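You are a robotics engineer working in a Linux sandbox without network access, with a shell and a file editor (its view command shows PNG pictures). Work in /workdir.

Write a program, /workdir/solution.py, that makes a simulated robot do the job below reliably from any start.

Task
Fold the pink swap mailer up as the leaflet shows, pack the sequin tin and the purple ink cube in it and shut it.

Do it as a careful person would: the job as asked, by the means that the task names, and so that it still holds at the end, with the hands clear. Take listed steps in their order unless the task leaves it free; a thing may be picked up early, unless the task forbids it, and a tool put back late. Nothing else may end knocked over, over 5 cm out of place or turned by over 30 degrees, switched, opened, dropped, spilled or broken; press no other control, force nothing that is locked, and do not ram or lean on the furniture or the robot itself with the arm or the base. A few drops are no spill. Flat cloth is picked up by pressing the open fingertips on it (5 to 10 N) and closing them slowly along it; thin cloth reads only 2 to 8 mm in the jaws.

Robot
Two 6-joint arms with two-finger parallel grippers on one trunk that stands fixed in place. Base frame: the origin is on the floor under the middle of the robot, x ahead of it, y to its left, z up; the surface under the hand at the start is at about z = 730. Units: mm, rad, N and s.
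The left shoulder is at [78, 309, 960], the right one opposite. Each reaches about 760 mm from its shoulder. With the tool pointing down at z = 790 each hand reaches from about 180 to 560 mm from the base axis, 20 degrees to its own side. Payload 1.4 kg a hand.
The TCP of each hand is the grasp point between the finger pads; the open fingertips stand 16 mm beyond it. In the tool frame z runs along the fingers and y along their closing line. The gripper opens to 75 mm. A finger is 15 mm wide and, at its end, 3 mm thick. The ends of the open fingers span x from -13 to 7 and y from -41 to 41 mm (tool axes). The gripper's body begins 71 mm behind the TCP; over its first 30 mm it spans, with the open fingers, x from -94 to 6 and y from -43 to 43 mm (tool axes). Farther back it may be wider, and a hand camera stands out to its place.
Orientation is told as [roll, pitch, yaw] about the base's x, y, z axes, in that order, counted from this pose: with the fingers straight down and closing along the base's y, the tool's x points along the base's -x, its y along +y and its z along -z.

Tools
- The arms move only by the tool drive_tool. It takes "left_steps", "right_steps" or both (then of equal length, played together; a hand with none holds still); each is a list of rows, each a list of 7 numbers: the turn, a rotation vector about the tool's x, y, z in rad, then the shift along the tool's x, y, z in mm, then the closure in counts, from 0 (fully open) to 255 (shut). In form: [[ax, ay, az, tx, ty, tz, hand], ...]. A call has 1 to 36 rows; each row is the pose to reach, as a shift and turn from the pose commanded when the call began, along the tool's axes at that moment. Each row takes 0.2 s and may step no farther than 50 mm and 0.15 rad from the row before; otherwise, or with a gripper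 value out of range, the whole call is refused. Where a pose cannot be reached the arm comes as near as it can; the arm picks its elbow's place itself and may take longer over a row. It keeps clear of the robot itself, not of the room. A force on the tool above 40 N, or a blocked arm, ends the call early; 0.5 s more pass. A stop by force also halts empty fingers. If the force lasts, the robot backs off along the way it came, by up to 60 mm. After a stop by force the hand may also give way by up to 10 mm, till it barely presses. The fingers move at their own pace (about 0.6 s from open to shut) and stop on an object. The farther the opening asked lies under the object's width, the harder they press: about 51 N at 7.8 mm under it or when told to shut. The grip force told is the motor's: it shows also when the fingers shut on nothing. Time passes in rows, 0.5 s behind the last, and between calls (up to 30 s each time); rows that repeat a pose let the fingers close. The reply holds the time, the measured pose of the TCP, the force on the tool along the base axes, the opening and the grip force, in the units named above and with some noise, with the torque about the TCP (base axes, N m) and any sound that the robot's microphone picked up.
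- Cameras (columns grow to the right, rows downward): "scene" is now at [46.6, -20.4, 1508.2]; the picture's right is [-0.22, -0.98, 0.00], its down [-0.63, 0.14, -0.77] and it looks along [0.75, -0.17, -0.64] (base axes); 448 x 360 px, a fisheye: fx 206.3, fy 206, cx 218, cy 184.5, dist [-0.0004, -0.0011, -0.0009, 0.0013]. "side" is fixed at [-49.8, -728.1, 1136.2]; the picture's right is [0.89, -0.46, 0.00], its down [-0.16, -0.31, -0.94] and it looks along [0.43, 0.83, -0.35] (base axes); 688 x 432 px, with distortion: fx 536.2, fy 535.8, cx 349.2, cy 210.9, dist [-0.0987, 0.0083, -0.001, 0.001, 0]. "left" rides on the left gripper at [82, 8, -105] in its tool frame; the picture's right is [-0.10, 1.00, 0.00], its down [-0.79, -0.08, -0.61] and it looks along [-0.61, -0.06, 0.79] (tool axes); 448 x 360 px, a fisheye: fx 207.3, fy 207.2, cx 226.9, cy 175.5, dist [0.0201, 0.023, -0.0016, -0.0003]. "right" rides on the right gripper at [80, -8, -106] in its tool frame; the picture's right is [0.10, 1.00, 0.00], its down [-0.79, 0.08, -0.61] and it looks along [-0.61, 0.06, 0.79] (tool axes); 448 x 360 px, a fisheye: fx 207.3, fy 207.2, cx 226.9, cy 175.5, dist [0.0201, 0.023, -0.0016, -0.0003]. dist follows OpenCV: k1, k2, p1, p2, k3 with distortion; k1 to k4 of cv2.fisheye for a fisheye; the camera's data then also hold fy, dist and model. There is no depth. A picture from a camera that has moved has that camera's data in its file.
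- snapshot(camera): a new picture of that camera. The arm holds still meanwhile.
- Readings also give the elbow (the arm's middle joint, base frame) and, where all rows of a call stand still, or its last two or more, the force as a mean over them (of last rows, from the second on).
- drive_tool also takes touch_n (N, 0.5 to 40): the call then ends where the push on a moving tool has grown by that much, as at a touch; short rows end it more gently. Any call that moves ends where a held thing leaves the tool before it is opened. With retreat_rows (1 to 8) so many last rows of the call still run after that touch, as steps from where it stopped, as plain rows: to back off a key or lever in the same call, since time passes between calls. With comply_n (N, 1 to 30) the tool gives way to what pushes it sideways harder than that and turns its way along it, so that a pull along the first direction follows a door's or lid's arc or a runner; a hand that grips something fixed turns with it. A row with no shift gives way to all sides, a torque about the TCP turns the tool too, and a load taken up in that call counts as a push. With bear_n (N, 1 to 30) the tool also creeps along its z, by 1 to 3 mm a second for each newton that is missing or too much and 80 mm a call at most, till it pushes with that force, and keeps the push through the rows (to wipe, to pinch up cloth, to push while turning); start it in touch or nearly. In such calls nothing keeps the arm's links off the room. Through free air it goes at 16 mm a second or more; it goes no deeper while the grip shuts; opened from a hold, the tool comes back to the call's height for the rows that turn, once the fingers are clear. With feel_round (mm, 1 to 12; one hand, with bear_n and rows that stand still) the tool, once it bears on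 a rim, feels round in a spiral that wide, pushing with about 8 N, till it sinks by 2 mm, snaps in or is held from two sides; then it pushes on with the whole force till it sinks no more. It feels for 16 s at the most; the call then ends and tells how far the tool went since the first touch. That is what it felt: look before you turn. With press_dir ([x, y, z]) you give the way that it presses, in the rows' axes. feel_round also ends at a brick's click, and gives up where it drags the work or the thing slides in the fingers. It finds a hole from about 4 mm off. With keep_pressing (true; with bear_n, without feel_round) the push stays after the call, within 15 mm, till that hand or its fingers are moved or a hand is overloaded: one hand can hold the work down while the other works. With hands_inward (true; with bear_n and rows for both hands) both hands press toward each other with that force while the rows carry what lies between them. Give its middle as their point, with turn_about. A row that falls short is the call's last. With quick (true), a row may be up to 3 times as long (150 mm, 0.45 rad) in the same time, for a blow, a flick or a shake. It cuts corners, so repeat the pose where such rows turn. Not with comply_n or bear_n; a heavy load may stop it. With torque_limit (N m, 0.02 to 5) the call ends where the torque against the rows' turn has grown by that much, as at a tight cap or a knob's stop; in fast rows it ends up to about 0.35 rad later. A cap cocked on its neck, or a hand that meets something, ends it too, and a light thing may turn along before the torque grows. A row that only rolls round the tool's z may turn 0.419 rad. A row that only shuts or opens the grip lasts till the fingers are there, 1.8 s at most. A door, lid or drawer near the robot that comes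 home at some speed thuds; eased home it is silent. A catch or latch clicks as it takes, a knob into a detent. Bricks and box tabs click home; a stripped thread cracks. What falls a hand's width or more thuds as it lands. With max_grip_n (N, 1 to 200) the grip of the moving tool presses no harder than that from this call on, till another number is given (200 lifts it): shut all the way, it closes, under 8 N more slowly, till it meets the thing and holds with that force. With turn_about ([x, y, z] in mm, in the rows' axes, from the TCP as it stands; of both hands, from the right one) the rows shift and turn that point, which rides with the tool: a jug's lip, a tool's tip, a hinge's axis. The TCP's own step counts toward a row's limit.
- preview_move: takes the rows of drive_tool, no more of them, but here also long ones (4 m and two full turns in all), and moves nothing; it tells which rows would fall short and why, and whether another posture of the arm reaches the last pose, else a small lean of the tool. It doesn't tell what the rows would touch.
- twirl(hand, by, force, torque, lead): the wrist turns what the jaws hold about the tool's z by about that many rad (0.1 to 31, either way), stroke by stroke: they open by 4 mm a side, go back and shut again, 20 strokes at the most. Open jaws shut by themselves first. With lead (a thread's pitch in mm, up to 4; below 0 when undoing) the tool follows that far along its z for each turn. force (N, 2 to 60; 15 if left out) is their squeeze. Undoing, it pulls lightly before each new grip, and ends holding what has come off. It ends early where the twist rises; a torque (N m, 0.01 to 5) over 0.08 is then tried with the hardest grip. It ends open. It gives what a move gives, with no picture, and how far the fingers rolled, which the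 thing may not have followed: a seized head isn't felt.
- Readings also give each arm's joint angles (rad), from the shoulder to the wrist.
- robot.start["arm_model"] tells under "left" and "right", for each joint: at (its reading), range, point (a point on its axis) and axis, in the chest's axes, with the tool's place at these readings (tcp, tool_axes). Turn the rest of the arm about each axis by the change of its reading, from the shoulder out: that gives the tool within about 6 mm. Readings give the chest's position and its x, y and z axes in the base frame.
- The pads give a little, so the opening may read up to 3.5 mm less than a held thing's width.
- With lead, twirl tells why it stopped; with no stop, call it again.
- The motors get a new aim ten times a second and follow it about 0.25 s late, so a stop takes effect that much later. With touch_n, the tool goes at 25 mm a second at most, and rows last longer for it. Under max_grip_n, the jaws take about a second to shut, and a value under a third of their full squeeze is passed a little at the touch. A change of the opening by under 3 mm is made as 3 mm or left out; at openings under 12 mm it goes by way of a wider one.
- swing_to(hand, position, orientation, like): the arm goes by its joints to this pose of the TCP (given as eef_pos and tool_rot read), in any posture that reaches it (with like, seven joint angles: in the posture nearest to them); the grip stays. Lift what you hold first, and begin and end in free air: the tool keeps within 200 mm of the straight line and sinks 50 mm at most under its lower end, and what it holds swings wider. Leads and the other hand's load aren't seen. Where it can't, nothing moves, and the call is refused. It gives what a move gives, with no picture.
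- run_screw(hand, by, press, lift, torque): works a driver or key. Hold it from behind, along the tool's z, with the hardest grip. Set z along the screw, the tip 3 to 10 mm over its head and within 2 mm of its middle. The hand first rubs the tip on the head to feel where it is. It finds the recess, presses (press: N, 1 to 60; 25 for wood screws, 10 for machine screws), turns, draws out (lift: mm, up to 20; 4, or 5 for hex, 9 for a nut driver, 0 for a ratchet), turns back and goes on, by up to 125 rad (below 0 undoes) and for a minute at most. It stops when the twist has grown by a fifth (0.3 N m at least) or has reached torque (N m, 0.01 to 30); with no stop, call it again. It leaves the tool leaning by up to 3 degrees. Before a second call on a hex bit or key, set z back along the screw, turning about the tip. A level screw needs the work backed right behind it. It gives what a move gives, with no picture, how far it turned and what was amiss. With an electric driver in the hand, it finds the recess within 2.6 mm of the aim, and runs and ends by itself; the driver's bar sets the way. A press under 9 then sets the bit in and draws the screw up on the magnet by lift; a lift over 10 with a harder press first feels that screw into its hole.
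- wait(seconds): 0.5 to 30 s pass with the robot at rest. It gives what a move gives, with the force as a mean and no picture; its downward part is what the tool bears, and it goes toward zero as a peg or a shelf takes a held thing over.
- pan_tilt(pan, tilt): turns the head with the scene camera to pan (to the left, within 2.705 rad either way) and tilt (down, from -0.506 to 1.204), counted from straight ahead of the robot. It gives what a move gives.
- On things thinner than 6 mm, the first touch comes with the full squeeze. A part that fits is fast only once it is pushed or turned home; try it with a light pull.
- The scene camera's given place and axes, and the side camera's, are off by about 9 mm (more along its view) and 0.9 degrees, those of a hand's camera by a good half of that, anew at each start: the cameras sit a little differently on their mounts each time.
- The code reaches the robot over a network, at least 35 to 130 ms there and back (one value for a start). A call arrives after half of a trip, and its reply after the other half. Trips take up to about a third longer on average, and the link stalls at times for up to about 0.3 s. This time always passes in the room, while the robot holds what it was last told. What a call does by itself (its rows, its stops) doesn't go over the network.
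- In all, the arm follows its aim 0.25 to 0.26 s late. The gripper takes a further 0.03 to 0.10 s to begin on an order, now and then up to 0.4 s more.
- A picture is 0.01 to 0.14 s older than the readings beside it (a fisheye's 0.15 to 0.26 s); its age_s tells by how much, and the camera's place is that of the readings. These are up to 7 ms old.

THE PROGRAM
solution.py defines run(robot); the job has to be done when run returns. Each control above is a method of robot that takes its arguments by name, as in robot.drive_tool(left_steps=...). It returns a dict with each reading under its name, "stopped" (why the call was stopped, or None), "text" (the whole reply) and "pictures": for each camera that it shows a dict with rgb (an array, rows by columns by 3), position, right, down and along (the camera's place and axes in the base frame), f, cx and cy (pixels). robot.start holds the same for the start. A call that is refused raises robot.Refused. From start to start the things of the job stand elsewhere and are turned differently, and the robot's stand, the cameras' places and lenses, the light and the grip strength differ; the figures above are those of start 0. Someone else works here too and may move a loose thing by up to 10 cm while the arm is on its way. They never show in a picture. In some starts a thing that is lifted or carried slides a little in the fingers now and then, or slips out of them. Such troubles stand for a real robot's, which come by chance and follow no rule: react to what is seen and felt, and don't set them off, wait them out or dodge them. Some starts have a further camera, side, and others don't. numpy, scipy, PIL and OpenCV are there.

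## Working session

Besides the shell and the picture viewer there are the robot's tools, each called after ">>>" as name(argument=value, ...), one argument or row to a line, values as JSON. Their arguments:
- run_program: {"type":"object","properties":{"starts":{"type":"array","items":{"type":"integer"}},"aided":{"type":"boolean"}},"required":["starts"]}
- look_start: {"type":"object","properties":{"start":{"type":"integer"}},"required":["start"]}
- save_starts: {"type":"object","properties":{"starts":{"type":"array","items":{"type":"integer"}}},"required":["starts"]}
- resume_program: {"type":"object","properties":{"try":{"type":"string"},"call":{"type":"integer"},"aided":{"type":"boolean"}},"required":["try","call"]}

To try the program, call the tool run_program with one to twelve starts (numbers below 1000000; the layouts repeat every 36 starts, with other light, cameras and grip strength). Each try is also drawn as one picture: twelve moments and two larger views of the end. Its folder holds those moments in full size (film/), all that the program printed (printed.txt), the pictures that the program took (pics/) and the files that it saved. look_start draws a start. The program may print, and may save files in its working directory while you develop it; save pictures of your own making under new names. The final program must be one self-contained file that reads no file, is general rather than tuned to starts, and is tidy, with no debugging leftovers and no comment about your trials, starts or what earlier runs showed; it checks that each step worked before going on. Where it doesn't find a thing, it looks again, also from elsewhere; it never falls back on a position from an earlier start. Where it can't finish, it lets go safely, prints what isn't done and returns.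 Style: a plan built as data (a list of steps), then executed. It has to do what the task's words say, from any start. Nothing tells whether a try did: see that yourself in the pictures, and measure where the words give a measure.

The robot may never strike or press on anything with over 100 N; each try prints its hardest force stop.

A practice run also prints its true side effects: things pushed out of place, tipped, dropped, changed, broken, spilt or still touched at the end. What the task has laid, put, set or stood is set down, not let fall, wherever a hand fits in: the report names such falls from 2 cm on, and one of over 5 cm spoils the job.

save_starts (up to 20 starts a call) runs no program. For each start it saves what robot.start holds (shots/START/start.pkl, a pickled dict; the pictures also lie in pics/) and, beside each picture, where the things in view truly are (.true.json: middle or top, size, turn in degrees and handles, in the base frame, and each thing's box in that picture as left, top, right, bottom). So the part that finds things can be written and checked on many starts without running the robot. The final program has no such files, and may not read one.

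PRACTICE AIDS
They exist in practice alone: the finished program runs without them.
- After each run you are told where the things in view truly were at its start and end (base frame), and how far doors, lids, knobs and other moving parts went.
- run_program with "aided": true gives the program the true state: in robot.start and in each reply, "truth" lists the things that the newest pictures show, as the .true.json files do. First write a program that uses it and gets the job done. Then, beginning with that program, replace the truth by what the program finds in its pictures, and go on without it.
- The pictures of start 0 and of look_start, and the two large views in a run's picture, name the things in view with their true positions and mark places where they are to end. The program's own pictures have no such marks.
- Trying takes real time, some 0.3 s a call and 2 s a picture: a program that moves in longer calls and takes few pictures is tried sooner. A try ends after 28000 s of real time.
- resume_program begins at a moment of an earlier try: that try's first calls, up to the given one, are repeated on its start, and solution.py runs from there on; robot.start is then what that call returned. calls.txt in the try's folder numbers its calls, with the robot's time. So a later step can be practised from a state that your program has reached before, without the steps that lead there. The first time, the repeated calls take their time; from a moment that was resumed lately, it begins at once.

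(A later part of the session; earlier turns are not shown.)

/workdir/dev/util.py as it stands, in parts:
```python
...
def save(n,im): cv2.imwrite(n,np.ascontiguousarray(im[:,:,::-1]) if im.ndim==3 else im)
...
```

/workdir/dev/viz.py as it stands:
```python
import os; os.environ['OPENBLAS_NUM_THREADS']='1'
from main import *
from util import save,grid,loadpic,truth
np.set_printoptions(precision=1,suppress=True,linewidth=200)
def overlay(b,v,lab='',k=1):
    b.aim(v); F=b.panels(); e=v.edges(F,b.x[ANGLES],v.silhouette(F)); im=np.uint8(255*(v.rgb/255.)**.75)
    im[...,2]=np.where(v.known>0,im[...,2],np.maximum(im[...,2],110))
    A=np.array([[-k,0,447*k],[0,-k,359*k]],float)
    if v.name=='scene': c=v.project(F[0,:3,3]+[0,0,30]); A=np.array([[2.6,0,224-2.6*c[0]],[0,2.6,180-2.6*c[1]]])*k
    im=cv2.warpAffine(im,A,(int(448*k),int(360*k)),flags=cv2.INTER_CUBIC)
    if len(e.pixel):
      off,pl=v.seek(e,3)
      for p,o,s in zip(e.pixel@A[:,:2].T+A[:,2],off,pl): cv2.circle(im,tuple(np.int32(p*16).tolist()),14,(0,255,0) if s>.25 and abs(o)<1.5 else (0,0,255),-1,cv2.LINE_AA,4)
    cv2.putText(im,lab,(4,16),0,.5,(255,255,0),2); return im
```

View /tmp/m.png

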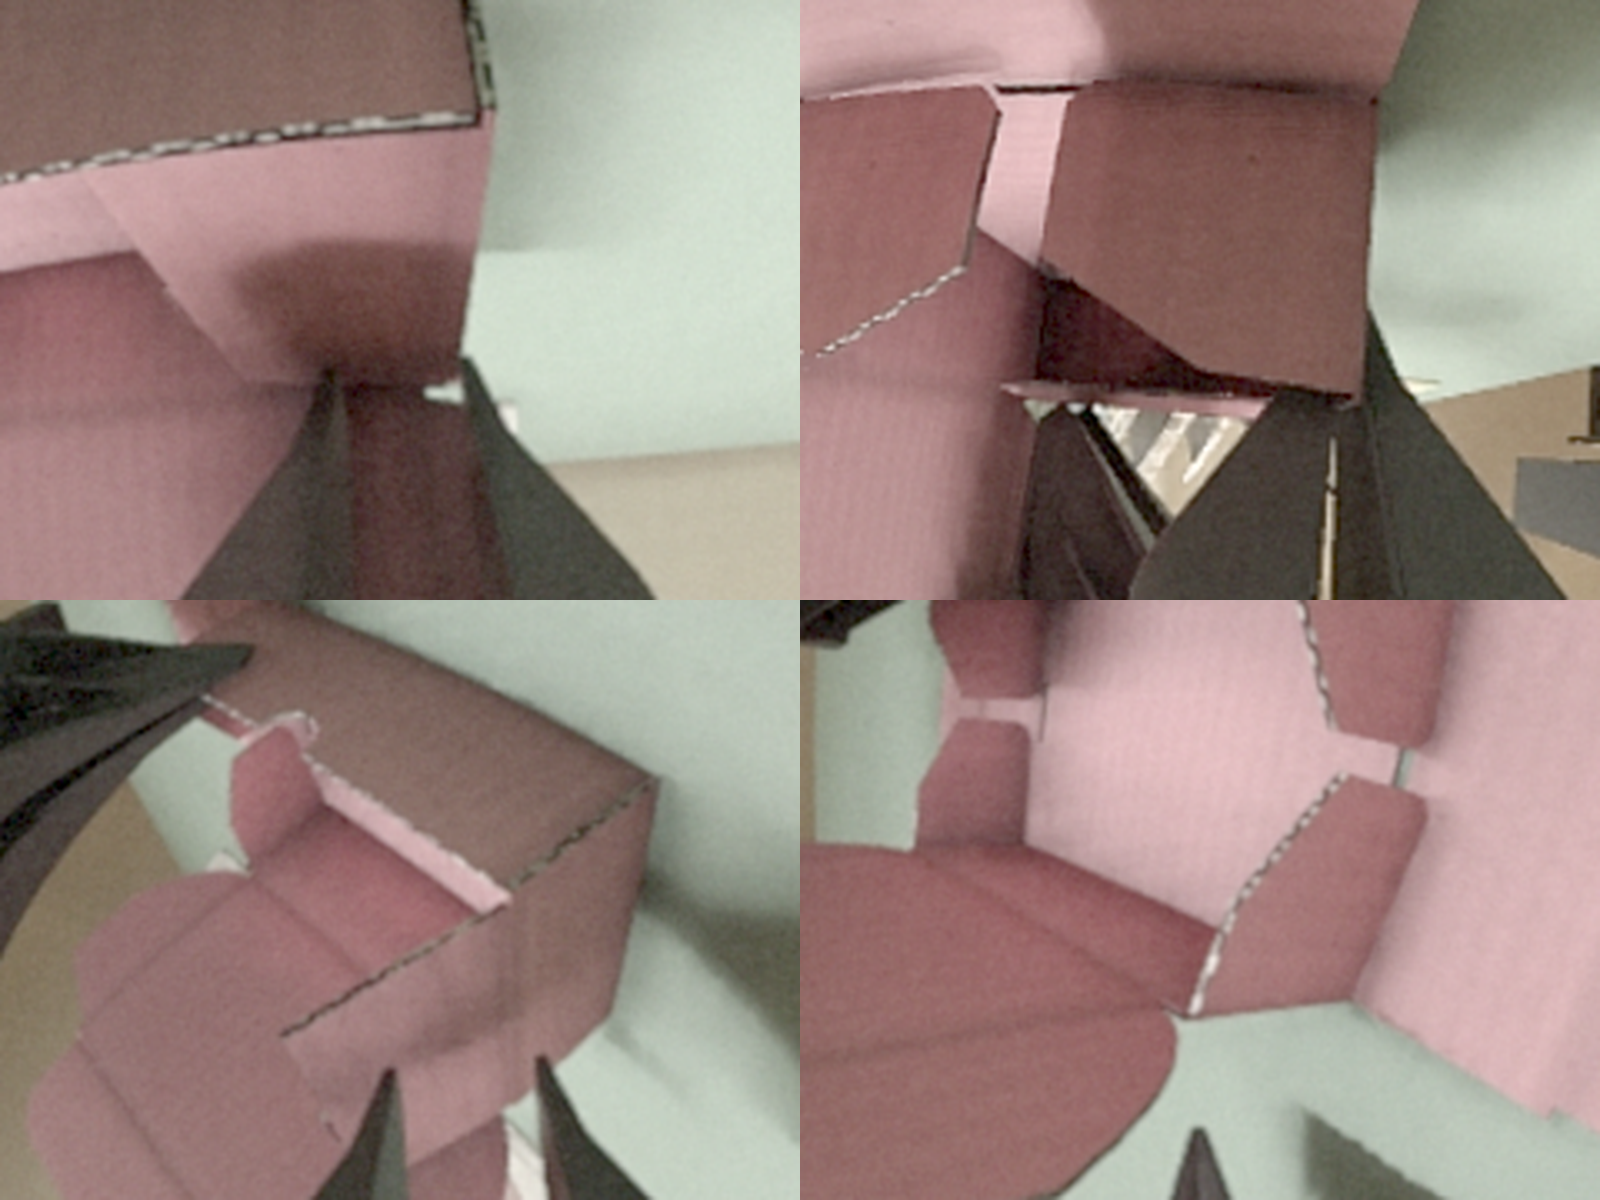

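```bash
cd /workdir && cmp solution.py dev/main.py && echo same && wc -l solution.py && ls runs | tail -20 && cat /tmp/mont.py && cat src/86_sides.py
```

```text
same
1882 solution.py
109_start5457
110_start5457
111_start5457
112_start5457
113_start5457
114_start5457
115_start5457
116_start6033
116_start6060
116_start6088
116_start6135
116_start6182
116_start6203
116_start6231
116_start6270
116_start6309
116_start6360
116_start6406
116_start6416
117_start6203
import sys,glob
from PIL import Image,ImageDraw
d,lo,hi=sys.argv[1],int(sys.argv[2]),int(sys.argv[3]); skip=sys.argv[4:] 
n=[f for f in sorted(glob.glob(f'/workdir/runs/{d}/pics/*.png')) if lo<=int(f.split('/')[-1][:3])<=hi and not any(s in f.split('/')[-1] for s in skip)]
c=5; W=Image.new('RGB',(358*c,288*((len(n)+c-1)//c)))
for i,k in enumerate(n):
    im=Image.open(k).convert('RGB')
    if 'scene' in k: im=im.crop((100,80,324,260))
    im=im.resize((358,288),Image.LANCZOS); ImageDraw.Draw(im).text((3,3),k.split('/')[-1],fill='yellow'); W.paste(im,(358*(i%c),288*(i//c)))
W.save('/tmp/m.png'); print(len(n))
# ---------------------------------------------------------------- steps: the ears and side walls
# From here on the front wall faces the robot. Each hand works on its own side while the other holds on.

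def bring_to_station(job, hand, shallow):
    """Takes the front wall, stands it upright and brings the mailer to its station. False if it is out of reach."""
    ear_in = job.belief[hand + "_front_ear"] > 45
    x, depth, slant = (45, 37, 58) if shallow else (45, 30, 48) if ear_in else (60, 24, 35)

    def wall(angle, reach, frame=None, **more):
        at = Stance(job.belief.box if frame is None else frame, SIDE[hand])
        return pinch(at, x, reach * cs(180 - angle) + (-51, 1), 180 - angle, slant, **more)

    job.release()
    job.look()
    above = wall(max(job.belief["front"], 55), 75, gap=40)
    if not job.arms.reaches(hand, [above], .02):
        return False
    job.travel(hand, above)
    job.look([hand], shift=2)
    angle = max(job.belief["front"], 55)
    job.travel(hand, wall(angle, 65, gap=40))
    job.arms.move({hand: [wall(angle, depth)]})
    job.clamp(hand)
    standing = wall(89 if "front" in job.belief.settled else 91, depth, on_table(*job.station), force=(0, -1))
    job.arms.move({hand: [wall(max(angle, 75), depth), standing]}, speed=50)
    job.belief.x[PLACE], job.belief.x[SLOT["front"]] = job.station, 88
    job.look(HANDS)
    return True


def hold_front(job, hand, shallow=False):
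    """Has that hand hold the mailer at its station. Where it cannot reach, the other hand brings the mailer first."""
    if job.holders == {hand} or bring_to_station(job, hand, shallow):
        return
    if not all(bring_to_station(job, each, shallow) for each in (other(hand), hand)):
        raise Trouble("the front wall is out of reach")


def fold_ear(job, hand, wall):
    """Sweeps the ear far past square, so that it springs back to square."""
    hold_front(job, other(hand))
    ear, at, aft = f"{hand}_{wall}_ear", job.stance(hand), 1 if wall == "back" else -1
    up, inward = (np.r_[0, cs(job.belief[wall] + more) * (aft, 1)] for more in (0, 90))

    def behind(angle, off=3, push=1):
        along, ahead = (cs(angle + more) @ [X, inward] for more in (0, 90))
        axes = leaning(130 + .42 * max(angle, 0), 35)
        if wall == "back":
            axes = leaning(np.interp(angle, (45, 90, 120, 150), (177, 172, 158, 130)),
                           np.interp(angle, (90, 150), (50, 35)), -105)
        return at((78.5, 51 * aft, 1) + 17 * up + 36 * along - off * ahead, axes,
                  force=push * ahead * springiness(max(angle, 0), 45) / 36, gap=0)

    start = job.belief[ear]
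    job.travel(hand, behind(start - 5, 18, 0))
    job.arms.move({hand: [behind(angle) for angle in np.linspace(start, 145, 7)]}, speed=70, hold=12)
    job.arms.move({hand: [behind(angle, 6, 0) for angle in (120, 90, 60, 30)]})
    job.belief.expect(**{ear: 82})
    job.travel(hand, at((150, -20, 55), leaning(170, 40)))
    job.look(HANDS, **{ear: (40, 120)})


def straighten_back(job, hand):
    """The side wall locks only if the back wall stands upright."""
    def behind(y, push=0):
        return job.stance(hand)((74, y, 28), leaning(180, 52, -105), force=-push * Y, gap=0)

    for push in (1.5, 3):
        if job.belief["back"] < 85:
            job.travel(hand, behind(80))
            job.arms.move({hand: [behind(58), behind(52, push)]}, speed=40, hold=15)
            job.arms.move({hand: [behind(60), behind(80)]}, speed=40)
            job.look(HANDS)


def roll_side(job, hand):
    """Raises the side wall, rolls it over the ears and presses its tab home."""
    holder, arms = other(hand), job.arms
    hold_front(job, holder)
    straighten_back(job, hand)
    outer, top, inner = (f"{hand}_{part}" for part in ("outer", "top", "inner"))
    off_lid = 30 + np.clip(job.belief["lid"], 0, 6) + 2 * job.attempt  # the slant that keeps the gripper's body clear

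    def finger(x, z, lean, gap, which=0, force=(0, 0), y=0, slant=off_lid):
        """which is 1 for the inner fingertip at (x, z), -1 for the outer one and 0 for their middle."""
        (c, s), (along, aft) = cs(lean), cs(slant)
        return job.stance(hand)((x, y, z), jaws(np.array([-c, 0, s]), (-s * along, aft, -c * along)),
                                np.array([5, which * gap / 2, 16]), (force[0], 0, force[1]), gap)

    if job.belief[outer] < 20:
        held = arms.aim(holder)
        job.travel(hand, finger(215, 25, 50, 0, y=-12, slant=10))
        arms.move({holder: [shifted(held, 30 * Z)._replace(force=0 * Z)]}, speed=60)
        arms.move({hand: [finger(x, 5, 50, 0, y=-12, slant=10) for x in (200, 166)]})
        arms.move({holder: [held], hand: [finger(165, 22, 50, 0, y=-12, slant=15)]}, speed=60)
    else:
        job.travel(hand, finger(160, 40, 50, 0, y=-12, slant=20))
    job.belief.expect(**{outer: 88, top: 10, inner: 6})
    rising = [finger(*row, y=-12) for row in ((150, 50, 50, 0, 0, (-.3, .3)), (125, 72, 50, 0, 0, (-.5, .2)),
                                              (100, 82, 50, 20, 1, (-.8, 0)), (75, 80, 50, 30, 1, (-.8, -.5)))]
    arms.move({hand: rising}, speed=70)
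    job.look([hand], shift=3)
    clicks = arms.clicks
    job.belief.expect(**{top: 90, inner: 60})
    arms.move({hand: [finger(62, 72, 30, 30, 1, (-1.5, -.7)), finger(54, 58, 0, 33, 1, (-1.5, -1.5)),
                      finger(54, 48, 0, 33, 1, (-.5, -2.5))]}, speed=40, hold=10)
    if norm(arms.lag(hand)) > 15:
        arms.move({hand: rising[::-1]}, speed=50)
        job.belief.expect(**{outer: 55, top: 30, inner: 10})
        raise Trouble("the side wall does not roll over")
    arms.move({hand: [finger(83, 33, 0, 30, -1, (0, -2.5)), finger(82, 22, 0, 26, -1, (0, -1.5)),
                      finger(82, 7, 0, 26, -1, (0, -1))]}, speed=30, hold=20)
    job.holders.add(hand)
    arms.move({hand: [finger(82, 7, 0, 15, -1), finger(78.5, 7, 0, 3)]}, speed=30, hold=3)
    arms.grip(hand, 3, 6)
    arms.move({hand: [finger(78.5, 5, 0, 3, 0, (0, -14))]}, hold=5)
    job.let_go(hand, 70)
    if arms.clicks > clicks:
        fixed = outer, top, inner, hand + "_front_ear", hand + "_back_ear", "front", "back"
        job.belief.settled.update(dict.fromkeys(fixed, 89))
        job.look(HANDS)
    else:
        job.look(**{outer: (30, 90), top: (20, 90), inner: (20, 90)})
```

```bash
cd /workdir && ls runs/116_start6033 runs/116_start6033/film && ls runs/116_start6033/pics | tail -8
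```

```text
runs/116_start6033:
calls.txt
film
film.png
pics
printed.txt
solution.py

runs/116_start6033/film:
00_0s.png
01_48s.png
02_93s.png
03_187s.png
04_294s.png
05_404s.png
06_521s.png
07_622s.png
08_702s.png
09_835s.png
10_907s.png
11_1003s.png
550_right.json
550_right.png
565_left.json
565_left.png
566_right.json
566_right.png
567_scene.json
567_scene.png
```

```bash
cd /workdir && cat > /tmp/ends.py <<'E'
import sys,glob
from PIL import Image,ImageDraw
run=sys.argv[1]
ds=sorted(glob.glob(f'/workdir/runs/{run}_start*'))
c=4; w,h=448,336
W=Image.new('RGB',(w*c,h*((len(ds)+c-1)//c)))
for i,d in enumerate(ds):
    im=Image.open(d+'/film.png').convert('RGB')
    if i==0: print(im.size)
    f=sorted(glob.glob(d+'/film/*.png'))[-1]
    im=Image.open(f).convert('RGB')
    if i==0: print(im.size)
    im=im.resize((w,h),Image.LANCZOS); ImageDraw.Draw(im).text((3,3),d.split('/')[-1],fill='yellow'); W.paste(im,(w*(i%c),h*(i//c)))
W.save('/tmp/m.png')
E
python3 /tmp/ends.py 116
```

```text
(1280, 1000)
(640, 400)
```

View /tmp/m.png

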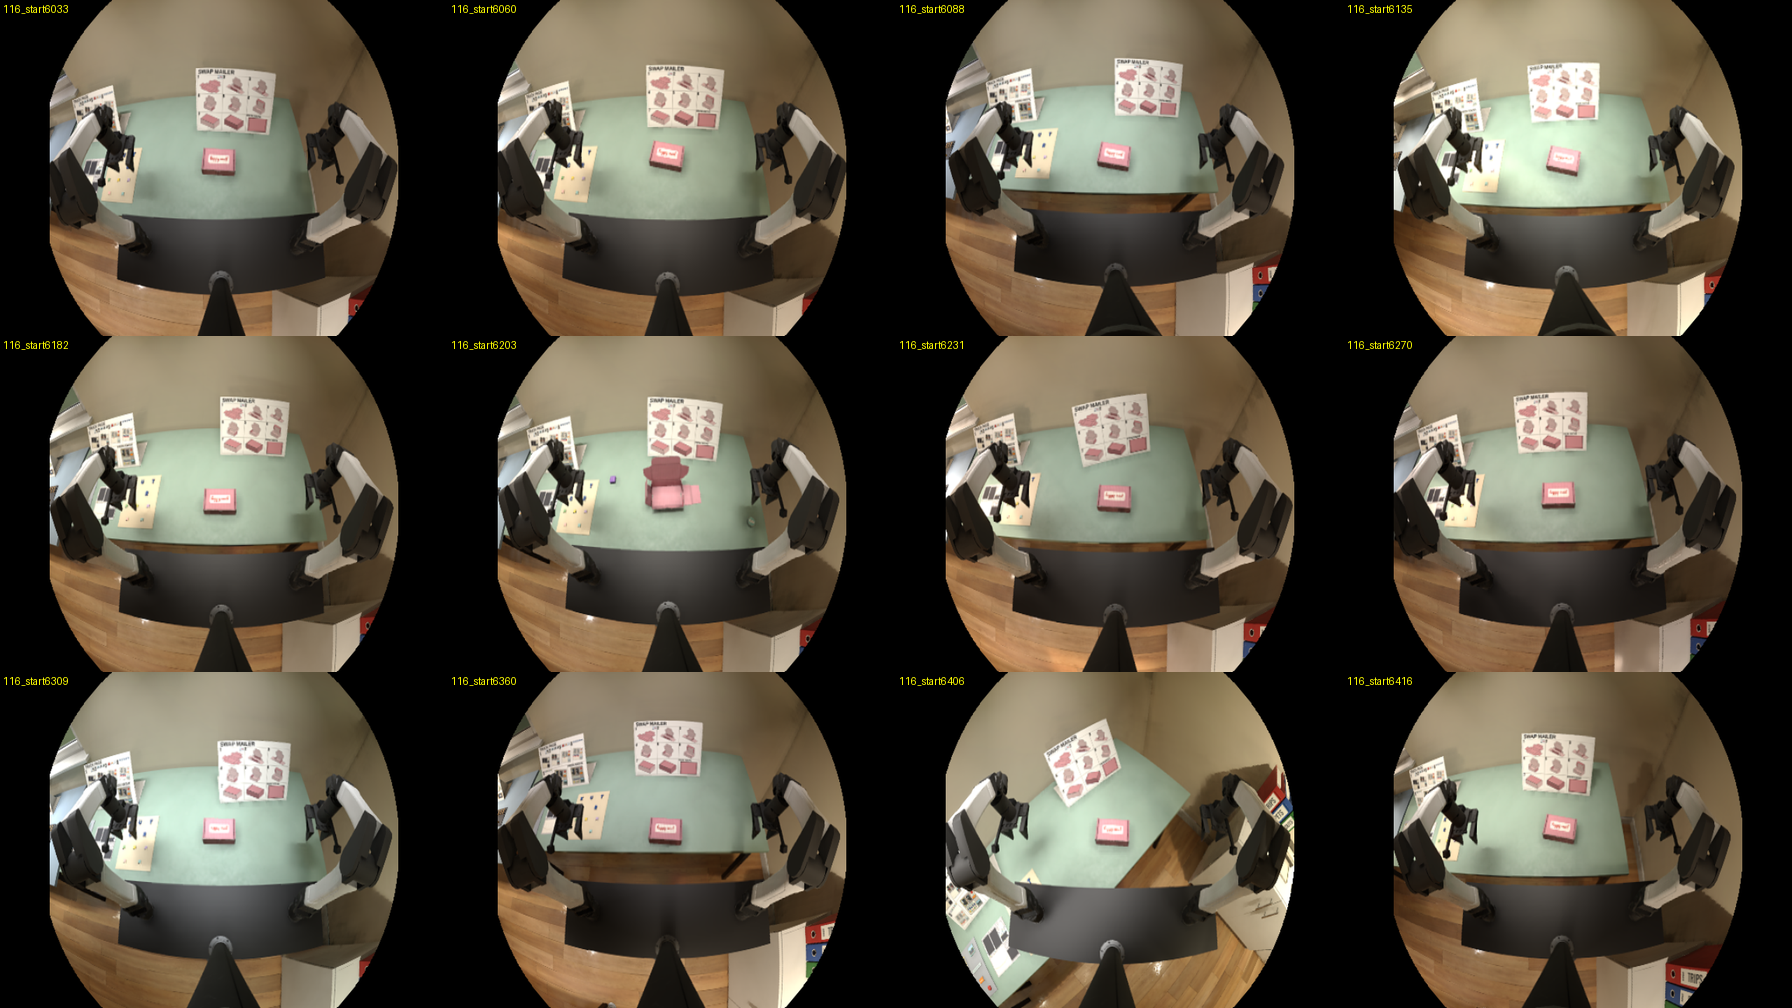

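```bash
cd /workdir && cat dev/harness.py && cat runs/116_start6203/printed.txt | tail -20 && cat src/99_plan.py
```

```text
"""dev wrapper: logs truth beside each look, keeps overlays and checkpoints"""
import sys,pickle,time,traceback,os
from viz import *
import main
SH={'front wall':'front','back wall':'back','lid':'lid','tuck flap':'tuck'}
for s in HANDS: SH.update({s+' '+k:(s+' '+v).replace(' ','_') for k,v in {'front ear':'front ear','back ear':'back ear','lid wing':'wing','outer wall':'outer','wall top':'top','inner wall':'inner'}.items()})
ab=lambda k:''.join(w[0] for w in k.split('_')).upper()
class Spy:
    def __init__(s,robot,n=0): s.r=robot; s.n=n; s.start=robot.start; s.Refused=robot.Refused; s.T={}; s.pics=0; s.t=0
    def __getattr__(s,k):
        def f(**a):
            r=getattr(s.r,k)(**a); s.n+=1; s.pics+=k=='snapshot'; s.t=r.get('t',s.t)
            if k=='snapshot': s.T.update({t['name']:t for t in r.get('truth',[])})
            if r.get('heard'): log('HEARD',r['heard'])
            if r.get('stopped'): log('STOP',r['stopped'])
            return r
        return f
import copyreg
def thing(n): return TIN if 'tin' in n else CUBE
copyreg.pickle(Thing,lambda t:(thing,(t.name,)))
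LOG=None; spy=None
def log(*a): LOG.write(f'{spy.n} '+' '.join(map(str,a))+'\n'); LOG.flush()
def where(d=2):
    f=sys._getframe(d); return f'{f.f_code.co_name}:{f.f_lineno}'
look0=Job.look; move0=Arms.move; count=0
def look(job,*a,**k):
    global count
    spy.T={}; V=[]; view0=job.view; job.view=lambda c:(V.append(view0(c)),V[-1])[1]; err=None; b=job.belief; S=[]
    pre=pickle.dumps(b); up=b.update; b.update=lambda *a:(r:=up(*a),S.append(round(float(r[0]),2)))[0]
    try: r=look0(job,*a,**k)
    except Trouble as e: err=e
    del job.view,b.update
    m=spy.T.get('pink swap mailer'); tr={SH[n[17:]]:t['now'] for n,t in spy.T.items() if n[17:] in SH and 'now' in t}
    d=b.x[PLACE]-[*m['centre'][:2],m['yaw']] if m else np.zeros(3); d[2]=wrap(d[2])
    ang=' '.join(f"{ab(c)}={b[c]:.0f}"+(f"/{tr[c]:.0f}" if c in tr else '')+('!' if c in tr and abs(tr[c]-b[c])>6 else '') for c in CREASES if c not in b.settled or abs(tr.get(c,b[c])-b[c])>6)
    log('look',where(),''.join(v.name[0] for v in V),S,b.x[PLACE].round(),'d',d,f"tilt{m['tilt']}" if m and m['tilt'] else '',ang,'FAIL' if err else '')
    os.makedirs('ov',exist_ok=True); save(f'ov/{spy.n:04d}.jpg',np.hstack([overlay(b,v,f'{spy.n} {where()}') for v in V]))
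    pickle.dump((pre,[(v.name,v.q,v.data,np.packbits(v.known>0)) for v in V],a,k,bool(job.holders),m,tr),open(f'ov/{spy.n:04d}.pkl','wb'))
    if err: raise err
    return r
def move(arms,paths,*a,**k):
    w=where()
    try: move0(arms,paths,*a,**k)
    except Trouble as e: log('move',w,'TROUBLE',e); raise
    R=arms.belief.box[:3,:3].T
    log('move',w,*[f"{h[0]} lag {R@arms.lag(h)} F {R@arms.reply[h+'_force']} g {arms.opening(h)}" for h in paths])
    if w.split(':')[0] in TELL: tell(None)
TELL=[]
sight0=Thing.sightings
def sight(t,v,cells):
    R=list(sight0(t,v,cells)); tr=spy.T.get({TIN:'sequin tin',CUBE:'purple ink cube'}[t])
    log('see',where(),t.name,v.name[0],*[f'{s:.2f}{p.round()}' for s,p in R[:2]],'true',tr and (tr['centre'],tr['tilt']))
    if tr: os.makedirs('ov',exist_ok=True); pickle.dump([(f'{spy.n}{v.name[0]}',t,(v.name,v.data,v.T,np.packbits(v.known>0)),np.array(tr['centre'][:2]),cells)],open(f'ov/item{spy.n}{v.name[0]}.pkl','wb'))
    return iter(R)
swing0=Arms.swing; JOB=[None]
def swing(arms,hand,legs):
    j=JOB[0]; P=j.belief.panels(); C=[j.clearance(hand,q,g,P) for a,b,g in legs for q in np.linspace(a,b,2+int(abs(np.subtract(a,b))@SWAY/12))]
    for i,c in enumerate(np.array(C).T):
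        if min(c)<5: log("TIGHT",where(3),hand[0],(["table","back"]+["thing"]*len(j.things)+["card"]*j.found+["ped","arms","arms2"])[i],"start %.0f min %.0f end %.0f"%(c[0],min(c),c[-1]))
    swing0(arms,hand,legs)
init0=View.__init__
def init(v,name,data,q=None): init0(v,name,data,q); v.data=data
def run(robot,resume=None,until=None,extra=None,first=None):
    global LOG,spy
    View.__init__=init; Arms.swing=swing; Thing.sightings=sight; Job.look=look; Arms.move=move; LOG=open('log.txt','w'); spy=Spy(robot); job=Job(spy); k0=0; t0=time.time()
    main.print=lambda *a:(log('PRINT',*a),print(spy.n,*a))
    if resume:
        job,k0,spy.n=pickle.load(open(f'/workdir/runs/{resume[0]}/ck_{resume[1]}.pkl','rb')); job.robot=job.arms.robot=spy
        job.things={thing(t.name):p for t,p in job.things.items()}
        for k,v in vars(Job(spy)).items(): vars(job).setdefault(k,v)
    JOB[0]=job
    for k,step in enumerate(PLAN):
        if k<(k0 if first is None else first): continue
        log('STEP',k,step.name)
        bad=main.carry_out(job,step)
        if bad: print('FAILED',k,step.name); break
        job.robot=job.arms.robot=None; pickle.dump((job,k+1,spy.n),open(f'ck_{spy.n}.pkl','wb')); job.robot=job.arms.robot=spy
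        if k==until: break
    if extra: extra(job)
    log('END',f'sim {spy.t:.0f} real {time.time()-t0:.0f} cpu {time.process_time():.0f} pics {spy.pics}')
def tell(job,lab='',cam='scene'):
    spy.T={}; spy.snapshot(camera=cam); m=spy.T.get('pink swap mailer')
    log('TRUE',lab,m and (m['centre'],m['yaw'],m['tilt']),' '.join(f"{ab(SH[n[17:]])}={t['now']:.0f}" for n,t in spy.T.items() if n[17:] in SH and 'now' in t and (abs(t['now']-89.5)>2 or SH[n[17:]] in('lid','tuck'))))
def ck(job,k=99):
    job.robot=job.arms.robot=None; pickle.dump((job,k,spy.n),open(f'ck_{spy.n}.pkl','wb')); job.robot=job.arms.robot=spy; log('CK')
def auto(robot,runs,**k):
    """resume from whichever checkpoint of those runs matches robot.start"""
    import glob
    best=None
    for f in glob.glob(f'/workdir/runs/{runs}*/ck_*.pkl'):
        r=pickle.load(open(f,'rb'))[0].arms.reply
        d=abs(r['t']-robot.start['t'])+sum(np.linalg.norm(np.subtract(r[h+'_eef_pos'],robot.start[h+'_eef_pos'])) for h in HANDS)
        if best is None or d<best[0]: best=(d,f)
    p=best[1].split('/'); print('resume',p[-2],p[-1],round(best[0],2))
    run(robot,resume=(p[-2],int(p[-1][3:-4])),**k)
roll the left side wall over and lock it: stopped in row 5 (left hand): the held thing left the tool; the commanded pose is now the measured one
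roll the left side wall over and lock it: it did not come out as it should
roll the left side wall over and lock it: it did not come out as it should
Not done: roll the left side wall over and lock it; roll the right side wall over and lock it; fold the right wing; fold the left wing; fold the tuck flap; make room in front of the mailer; pack the sequin tin; pack the ink cube; bend the lid forward; shut the lid
# ---------------------------------------------------------------- the plan

Step = namedtuple("Step", "name action arguments check tries", defaults=((), None, 3))


def bent(crease, least):
    return lambda job: job.belief[crease] >= least


def locked(side):
    return lambda job: job.belief.settled.get(side + "_inner", 0) > 0


def turned(job):
    return abs(wrap(job.belief.x[2] + 90)) < 35


def packed(thing):
    def shown(view, belief):
        """If a patch in the mailer has the thing's tint, and more of it than card has even in glare."""
        tint = thing.tint(view.logs)
        card = cv2.mean(tint, view.silhouette(belief.panels()) * (view.known > 0))[0]
        excess = sample(view.known * (tint - max(card + .14, -.01)), view.project(GROUND + thing.height * Z))
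        inside = (abs(apply(inv(belief.box), GROUND)[..., :2]) < (62, 36)).all(2)
        return cv2.erode(excess, np.ones((4, 4)))[inside].max() > 0

    def check(job):
        job.retire()
        return any(shown(view, job.belief) for view in job.look())
    return check


PLAN = [
    Step("find the mailer", find_mailer),
    Step("calibrate the left arm", calibrate, ("left", (.2, .4, .6, .8, 1))),
    Step("calibrate the right arm", calibrate, ("right", (.2, .4, .6, .8, 1))),
    Step("choose a place to work", choose_bench),
    Step("stand the ink cube aside", put_aside, (CUBE,), tries=5),
    Step("stand the sequin tin aside", put_aside, (TIN,), tries=5),
    Step("lay the blank out", lay_out),
    Step("calibrate the left arm at the bench", calibrate, ("left", (1, 1, 1, 1))),
    Step("calibrate the right arm at the bench", calibrate, ("right", (1, 1, 1, 1))),
    Step("crease the front wall", crease_front, (), bent("front", 11), 5),
    Step("crease the back wall", crease_back, (), bent("back", 22)),
    Step("raise the back wall", raise_back, (), bent("back", 91)),
    Step("raise the front wall and turn it to the robot", turn_mailer, (), turned),
    Step("fold the right back ear in", fold_ear, ("right", "back"), bent("right_back_ear", 65)),
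    Step("fold the right front ear in", fold_ear, ("right", "front"), bent("right_front_ear", 65)),
    Step("fold the left back ear in", fold_ear, ("left", "back"), bent("left_back_ear", 65)),
    Step("fold the left front ear in", fold_ear, ("left", "front"), bent("left_front_ear", 65)),
    Step("roll the left side wall over and lock it", roll_side, ("left",), locked("left")),
    Step("roll the right side wall over and lock it", roll_side, ("right",), locked("right")),
    Step("fold the right wing", fold_wing, ("right",), bent("right_wing", 86)),
    Step("fold the left wing", fold_wing, ("left",), bent("left_wing", 86)),
    Step("fold the tuck flap", fold_tuck, (), bent("tuck", 62)),
    Step("make room in front of the mailer", make_room),
    Step("pack the sequin tin", pack, (TIN, 25), packed(TIN), 6),
    Step("pack the ink cube", pack, (CUBE, -28), packed(CUBE), 6),
    Step("bend the lid forward", bend_lid, (), bent("lid", -3)),
    Step("shut the lid", shut, (), bent("lid", 82)),
]


def carry_out(job, step):
    """Tries a step till its check holds. Returns what is amiss, or None."""
    amiss, upset = None, False
    for job.attempt in range(step.tries):
        try:
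            if upset:
                job.free_hands()
                if job.found:
                    job.look(shift=15, sweep=45)
            if not (upset and step.check and step.check(job)):
                step.action(job, *step.arguments)
            if step.check is None or step.check(job):
                return None
            amiss, upset = "it did not come out as it should", False
        except (Trouble, job.robot.Refused) as trouble:
            amiss, upset = str(trouble), True
        print(f"{step.name}: {amiss}")
    return amiss


def run(robot):
    job = Job(robot)
    for index, step in enumerate(PLAN):
        if carry_out(job, step):
            print("Not done:", "; ".join(left.name for left in PLAN[index:]))
            break
    else:
        print("The mailer is folded, packed and shut.")
    try:
        job.free_hands()
    except (Trouble, robot.Refused) as trouble:
        print(f"The hands are not clear: {trouble}")
```

```bash
cd /workdir && cat src/70_job.py && cat src/30_card.py
```

```text
# ---------------------------------------------------------------- looking and getting about

CAMERAS = ("left", "right", "scene")


def other(hand):
    return HANDS[hand == "left"]


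def rest(hand):
    return over_table((300, -400 * SIDE[hand], 190), leaning(0, 5), gap=75)


class Job:
    """What the steps share: the arms, the estimate, and a map of the table."""

    def __init__(self, robot):
        self.robot, self.belief = robot, Belief()
        self.arms = Arms(robot, self.belief)
        self.found, self.attempt = False, 0
        self.pictures = {hand: [] for hand in HANDS}  # taken with open jaws
        self.inland = np.zeros(GROUND.shape[:2])  # distance to where the free table ends
        self.headroom = np.full(GROUND.shape[:2], 1e3)  # distance to what stands at its back
        self.bench = self.station = None  # the mailer's place (x, y, yaw) while it is flat, and afterwards
        self.things = {}  # where they were last seen
        self.load = None  # the hand and the thing that it carries
        self.holders = set()  # the hands that grip the mailer

    def stance(self, side="right"):
        return Stance(self.belief.box, SIDE[side])

    def view(self, camera):
        if not self.arms.still:
            self.arms.wait(.8)
        data = self.robot.snapshot(camera=camera)["pictures"][camera]
        view = View(camera, data, self.arms.joints(camera) if camera in HANDS else None)
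        if camera in HANDS and camera not in self.belief.mount:
            self.belief.mount[camera] = inv(self.arms.reading(camera)) @ view.told
        self.belief.aim(view)
        for hand in HANDS:
            view.hide_arm(self.arms.frames(hand), self.arms.opening(hand), hand == camera)
        return view

    def look(self, cameras=CAMERAS, shift=6, sweep=0, **unsure):
        """Takes pictures and finds the mailer in them, first near its believed place and then anywhere.

        It may have moved by about shift, its free creases by up to sweep, and the named creases within their ranges.
        """
        belief = self.belief
        for crease, (low, high) in unsure.items():
            belief.expect((high - low) / 5, **{crease: (low + high) / 2})
        belief.allow(shift, bool(self.holders))
        views = [self.view(camera) for camera in cameras]
        before = belief.x.copy(), belief.P.copy()
        share, P = belief.update(views, {**belief.loosen(sweep), **unsure}) if self.found else (0, None)
        if share < .75:
            views += [] if "scene" in cameras else [self.view("scene")]
            fits = [(belief.likeness(views), share, belief.x, P)] * self.found
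            for guides in [views] + [[view] for view in views]:
                belief.x = before[0].copy()
                for _ in range(1 + self.found):
                    belief.x[ANGLES.stop:] = before[0][ANGLES.stop:]
                    belief.search(guides, 70 if self.found else 180)
                    share, P = belief.update(views, belief.loosen(60))
                    fits.append((belief.likeness(views), share, belief.x.copy(), P))
                _, share, belief.x, P = max(fits, key=lambda fit: fit[0])
                if share >= .75:
                    break
        if share < .6:
            belief.x, belief.P = before
            raise Trouble("the mailer is not seen well enough")
        belief.P, self.found = P, True
        for view in views:
            belief.aim(view)
        return views

    def survey(self):
        """Maps the free part of the table: what has the tint of the table round the blank."""
        green, covered = np.zeros((2, *GROUND.shape[:2]), bool)
        for view in self.look():
            pixels = view.project(GROUND)
            known, tint = sample(view.known, pixels) > .9, cv2.blur(sample(view.logs @ ROSY, pixels), (3, 3))
            washed_out = sample(view.smooth[..., 1], pixels) > 245
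            off_card = distance_to(CARD.shadow(self.belief.panels(), view.T[:3, 3]) > 0)
            around = known & (abs(off_card - 50) < 30) & (tint < .02)
            if around.sum() > 50:
                green = green & (washed_out | ~known) | known & (tint < np.median(tint[around]) + .04)
                covered = off_card < 20
        if not green.any():
            raise Trouble("the table is not seen")
        parts = cv2.connectedComponents(np.uint8(green | covered))[1]
        hull = cv2.convexHull(cv2.findNonZero(np.uint8(green & (parts == np.bincount(parts[green]).argmax()))))
        free = distance_to(distance_to(green | covered) > 35) > 35
        free &= cv2.fillPoly(np.zeros(free.shape, np.uint8), [hull], 1) > 0
        self.inland = distance_to(~free)
        self.headroom = distance_to(~free & (GROUND[..., 0] > 540) & (abs(GROUND[..., 1]) < 280))

    def clearance(self, hand, q, gap, panels):
        """How far the hand and arm stay from each thing known."""
        frames = self.arms.frames(hand, q)
        balls = arm_balls(frames)
        points = np.vstack([balls[BEHIND_PALM], apply(frames[-1], np.vstack(gripper_parts(round(gap))))])
        radii = np.pad(RADII[BEHIND_PALM], (0, len(points) - len(RADII[BEHIND_PALM])))
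        height = points[:, 2] - TABLE
        apart = [height + 8, self.headroom[cell(points)] + .2 * height]
        apart += [np.maximum(norm(points[:, :2] - place[:2]) - 26, height - 14) for place in self.things.values()]
        if self.found:
            apart += [CARD.distances(panels, points).min(0)]
        read = arm_balls(arm_frames(hand, q))
        beside = arm_balls(self.arms.command(other(hand), self.arms.rows[other(hand)]))
        return np.r_[(apart - radii).min(1), gap_to_pedestal(read), gap_between(read, beside, False),
                     gap_between(balls, arm_balls(self.arms.frames(other(hand))))]

    def travel(self, hand, way):
        """Takes a free hand to the way, round whatever is between."""
        arms, panels = self.arms, self.belief.panels()
        if arms.aim(hand).force.any():
            self.let_go(hand, 20)
        here = arms.aim(hand)
        gap = here.gap if way.gap is None else way.gap

        def stops(way):
            away = unit((way.T[:3, 3] - panels[0, :3, 3]) * (1, 1, 0))
            detours = [0 * Z, -55 * way.T[:3, 2], 50 * Z, 120 * Z, 80 * away + 25 * Z, 120 * away + 110 * Z,
                       -130 * SIDE[hand] * Y + 40 * Z, -110 * way.T[:3, 2]]
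            solved = [arms.solve(hand, w.T) for w in [shifted(way, by) for by in detours] + [rest(hand)]]
            return [tuple(q) if room > 0 else None for q, room in solved]

        @lru_cache(None)
        def room(a, b, gap):
            count = 2 + int(abs(np.subtract(a, b)) @ SWAY / 30)
            return np.min([self.clearance(hand, q, gap, panels) for q in np.linspace(a, b, count)], 0)

        def free(a, b, gap, wanted):
            allowed = np.minimum(tight.get(a, wanted), tight.get(b, wanted))
            return (room(a, b, gap) >= np.minimum(wanted, allowed)).all()

        starts, ends = [tuple(arms.rows[hand].q)] + stops(here)[1:], stops(way)
        if ends[0] is None:
            raise Trouble(f"the {hand} hand cannot reach there")
        routes = sorted(([(starts[0], a, here.gap), (a, b, max(gap, here.gap)), (b, ends[0], gap)]
                         for a in starts for b in ends if a and b),
                        key=lambda legs: sum(norm(np.subtract(a, b) * SWAY) for a, b, _ in legs))
        tight = {q: room(q, q, opening) - 1.5 for q, opening in ((starts[0], here.gap), (ends[0], gap))}
        for wanted, legs in itertools.product((20, 10, 3), routes):
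            q = legs[1][0] if gap > here.gap else legs[1][1]
            swept = legs + [(q, q, opening) for opening in np.arange(*sorted((gap, here.gap)), 9)[1:]]
            if all(free(*leg, wanted) for leg in swept):
                return arms.swing(hand, legs)
        raise Trouble(f"there is no free way for the {hand} hand")

    def press(self, hand, way, force):
        """Holds the card down with the shut fingertips."""
        self.travel(hand, shifted(way, 20 * Z)._replace(gap=0))
        self.arms.move({hand: [way, way._replace(force=-force * Z)]}, speed=22)

    def clamp(self, hand):
        """Shuts the jaws on the card that is between them."""
        self.holders.add(hand)
        if self.arms.grip(hand, 0) < .5:
            raise Trouble(f"the {hand} hand has missed the card")

    def let_go(self, hand, by=45):
        """Takes the force off, opens the jaws if they hold the card, and draws the hand back."""
        arms = self.arms
        ways = [arms.aim(hand, force=np.zeros(3))]
        if hand in self.holders:
            arms.move({hand: ways})
            arms.grip(hand, arms.opening(hand) + 22)
            self.holders.remove(hand)
            ways = [arms.aim(hand)]
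        exits = [drawn_back(ways[0], by), shifted(ways[0], by * Z), shifted(ways[0], by * (Z + X - SIDE[hand] * Y) / 2)]
        arms.move({hand: ways + [way for way in exits if arms.reaches(hand, [way], 0)][:1]})

    def release(self):
        for hand in sorted(self.holders):
            self.let_go(hand, 70)
        self.retire()

    def free_hands(self):
        """Sets down or lets go whatever the hands hold, and takes them clear."""
        if self.load:
            (hand, thing), self.load = self.load, None
            way = self.arms.aim(hand)
            if self.arms.grip(hand, 0, 15) > 10:
                self.arms.move({hand: [shifted(way, (TABLE + 21 - way.T[2, 3]) * Z)]}, speed=45)
            self.arms.grip(hand, thing.width + 8)
            del self.things[thing]
        for hand in sorted(HANDS, key=lambda hand: hand in self.holders):
            self.let_go(hand, 60)
        self.retire()

    def retire(self, hands=HANDS):
        for hand in sorted(hands, key=lambda hand: SIDE[hand] * self.arms.reading(hand)[1, 3]):
            if norm(self.arms.aim(hand).T[:3, 3] - rest(hand).T[:3, 3]) > 20:
                self.travel(hand, rest(hand))


# ---------------------------------------------------------------- the mailer

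Panel = namedtuple("Panel", "name parent hinge outline")


def cut_panels():
    """The panels as they lie in the flat blank, each after the one that it hangs on."""
    def mirrored(points):
        return [(-x, y) for x, y in points[::-1]]

    middle = [("base", None, (0, 0), [(80.8, -51), (80.8, 51)]),
              ("front", "base", (0, -51), [(4.5, -89), (10.3, -95), (11, -98.7), (78.5, -98.7), (78.5, -51)]),
              ("back", "base", (0, 51), [(78.5, 51), (78.5, 99)]),
              ("lid", "back", (0, 99), [(72.3, 99), (72.3, 198.5)]),
              ("tuck", "lid", (0, 198.5), [(67.8, 198.5), (67.8, 218), (65.2, 227.9), (58, 236.5), (46, 240.4)])]
    panels = [Panel(name, parent, hinge, half + mirrored(half)) for name, parent, hinge, half in middle]
    ear = [(78.5, 53), (121, 53), (124.4, 57), (124.4, 82), (100, 96), (78.5, 97.5)]
    wing = [(72.3, 101), (85.3, 106), (93, 113.1), (99.6, 121.7), (105.3, 130.8), (111.6, 143), (111.6, 180),
            (72.3, 193.5)]
    inner = [(133.7, -48.7), (179, -45.8), (179, -11), (181.5, -8), (181.5, 8), (179, 11), (179, 45.8), (133.7, 48.7)]
    for side, sign in SIDE.items():
        for name, parent, hinge, outline in (
                ("front_ear", "front", 78.5, [(x, -y) for x, y in ear[::-1]]),
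                ("back_ear", "back", 78.5, ear),
                ("wing", "lid", 72.3, wing),
                ("outer", "base", 80.8, [(80.8, -52.3), (128.8, -52.3), (128.8, 52.3), (80.8, 52.3)]),
                ("top", side + "_outer", 128.8, [(128.8, -49), (133.7, -49), (133.7, 49), (128.8, 49)]),
                ("inner", side + "_top", 133.7, inner)):
            outline = outline if sign > 0 else mirrored(outline)
            panels.append(Panel(f"{side}_{name}", parent, (sign * hinge, 0), outline))
    return panels


class Card:
    """The shape of the mailer: where its panels, faces and edges are for given crease angles."""

    def __init__(self):
        panels = cut_panels()
        self.names = [panel.name for panel in panels]
        self.parents = [0] + [self.names.index(panel.parent) for panel in panels[1:]]
        self.hinges = np.array([(*panel.hinge, 0) for panel in panels], float)
        self.axes = np.cross(unit(self.hinges), Z)
        self.moves_with = np.eye(len(panels))
        self.labels = np.full((1000, 1000), -1, np.int16)
        self.sides = np.tile([0, 0, 1e3], (len(panels), 12, 1))
        self.rims, marks = [], []
        for k, panel in enumerate(panels):
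            self.moves_with[k] = np.maximum(self.moves_with[k], self.moves_with[self.parents[k]])
            outline = np.array(panel.outline, float)
            cv2.fillPoly(self.labels, [np.int32(np.round(2 * outline + 500))], k)
            hull = cv2.convexHull(np.float32(outline))[:, 0]
            normals = unit(np.roll(hull, -1, 0) - hull)[:, ::-1] * (1, -1)
            self.sides[k, :len(hull)] = np.c_[normals, (normals * hull).sum(1)]
            rim = []
            for a, b in zip(outline, np.roll(outline, -1, 0)):
                rim += [(*p, 0) for p in np.linspace(a, b, int(norm(b - a) / 15) + 2)[:-1]]
                count = int(norm(b - a) / 6)
                marks += [(k, *(a + (b - a) * (i + .5) / count), 0, *unit(b - a), 0) for i in range(count)]
            self.rims.append(np.array(rim))
        marks = np.array(marks)
        owner, parents = marks[:, 0].astype(int), np.array(self.parents)
        beside = self.label_at(marks[:, 1:4] + 1.5 * np.cross(marks[:, 4:], Z))
        keep = (beside <= 0) | (parents[beside] != owner)
        self.owner, self.marks, self.along = owner[keep], marks[keep, 1:4], marks[keep, 4:]
        self.on_crease = (beside == parents[owner])[keep]

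    def label_at(self, flat):
        index = np.clip(np.nan_to_num(2 * flat[..., :2] + 500.5), 0, 999).astype(int)
        return self.labels[index[..., 1], index[..., 0]]

    def frames(self, box, angles):
        """For each panel, the motion from the flat blank to the base frame."""
        frames = [box @ pose(.75 * Z)]
        for parent, hinge, axis, angle in zip(self.parents[1:], self.hinges[1:], self.axes[1:], angles):
            R = turn(axis, angle)
            frames.append(frames[parent] @ pose(hinge - R @ hinge, R))
        return np.array(frames)

    @staticmethod
    def flatten(frames, points):
        return (points - frames[:, None, :3, 3]) @ frames[:, :3, :3]

    def distances(self, frames, points):
        """From each panel to each point."""
        flat = self.flatten(frames, points)
        beside = (flat[..., :2] @ self.sides[..., :2].transpose(0, 2, 1) - self.sides[:, None, :, 2]).max(2)
        return np.hypot(np.maximum(beside, 0), flat[..., 2])

    def hides(self, frames, points, eye):
        flat, eye = self.flatten(frames, points), self.flatten(frames, eye[None])
        share = flat[..., 2] / (flat[..., 2] - eye[..., 2] + 1e-9)
        hit = self.label_at(flat + share[..., None] * (eye - flat)) == np.arange(len(frames))[:, None]
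        return (hit & (share > 0) & (share < 1) & (abs(flat[..., 2]) > .9)).any(0)

    def shadow(self, frames, eye):
        """The cells of the table's map that the card hides from the eye."""
        cells = np.zeros(GROUND.shape[:2], np.float32)
        for F, rim in zip(frames, self.rims):
            rays = apply(F, rim) - eye
            rows, columns = cell(eye + rays * (eye[2] - TABLE) / np.maximum(-rays[:, 2:], 1))
            cv2.fillPoly(cells, [np.int32(np.c_[columns, rows])], 1)
        return cells


CARD = Card()
CREASES = CARD.names[1:]
MIDDLE, SWEEP = 40 * Y, 205  # the circle that holds the flat blank
```

```bash
cd /workdir && cat > solution.py <<'E'
import sys; sys.path.insert(0,'/workdir/dev')
import harness
def run(robot): harness.run(robot,until=18)
E
```

```text
(no output)
```

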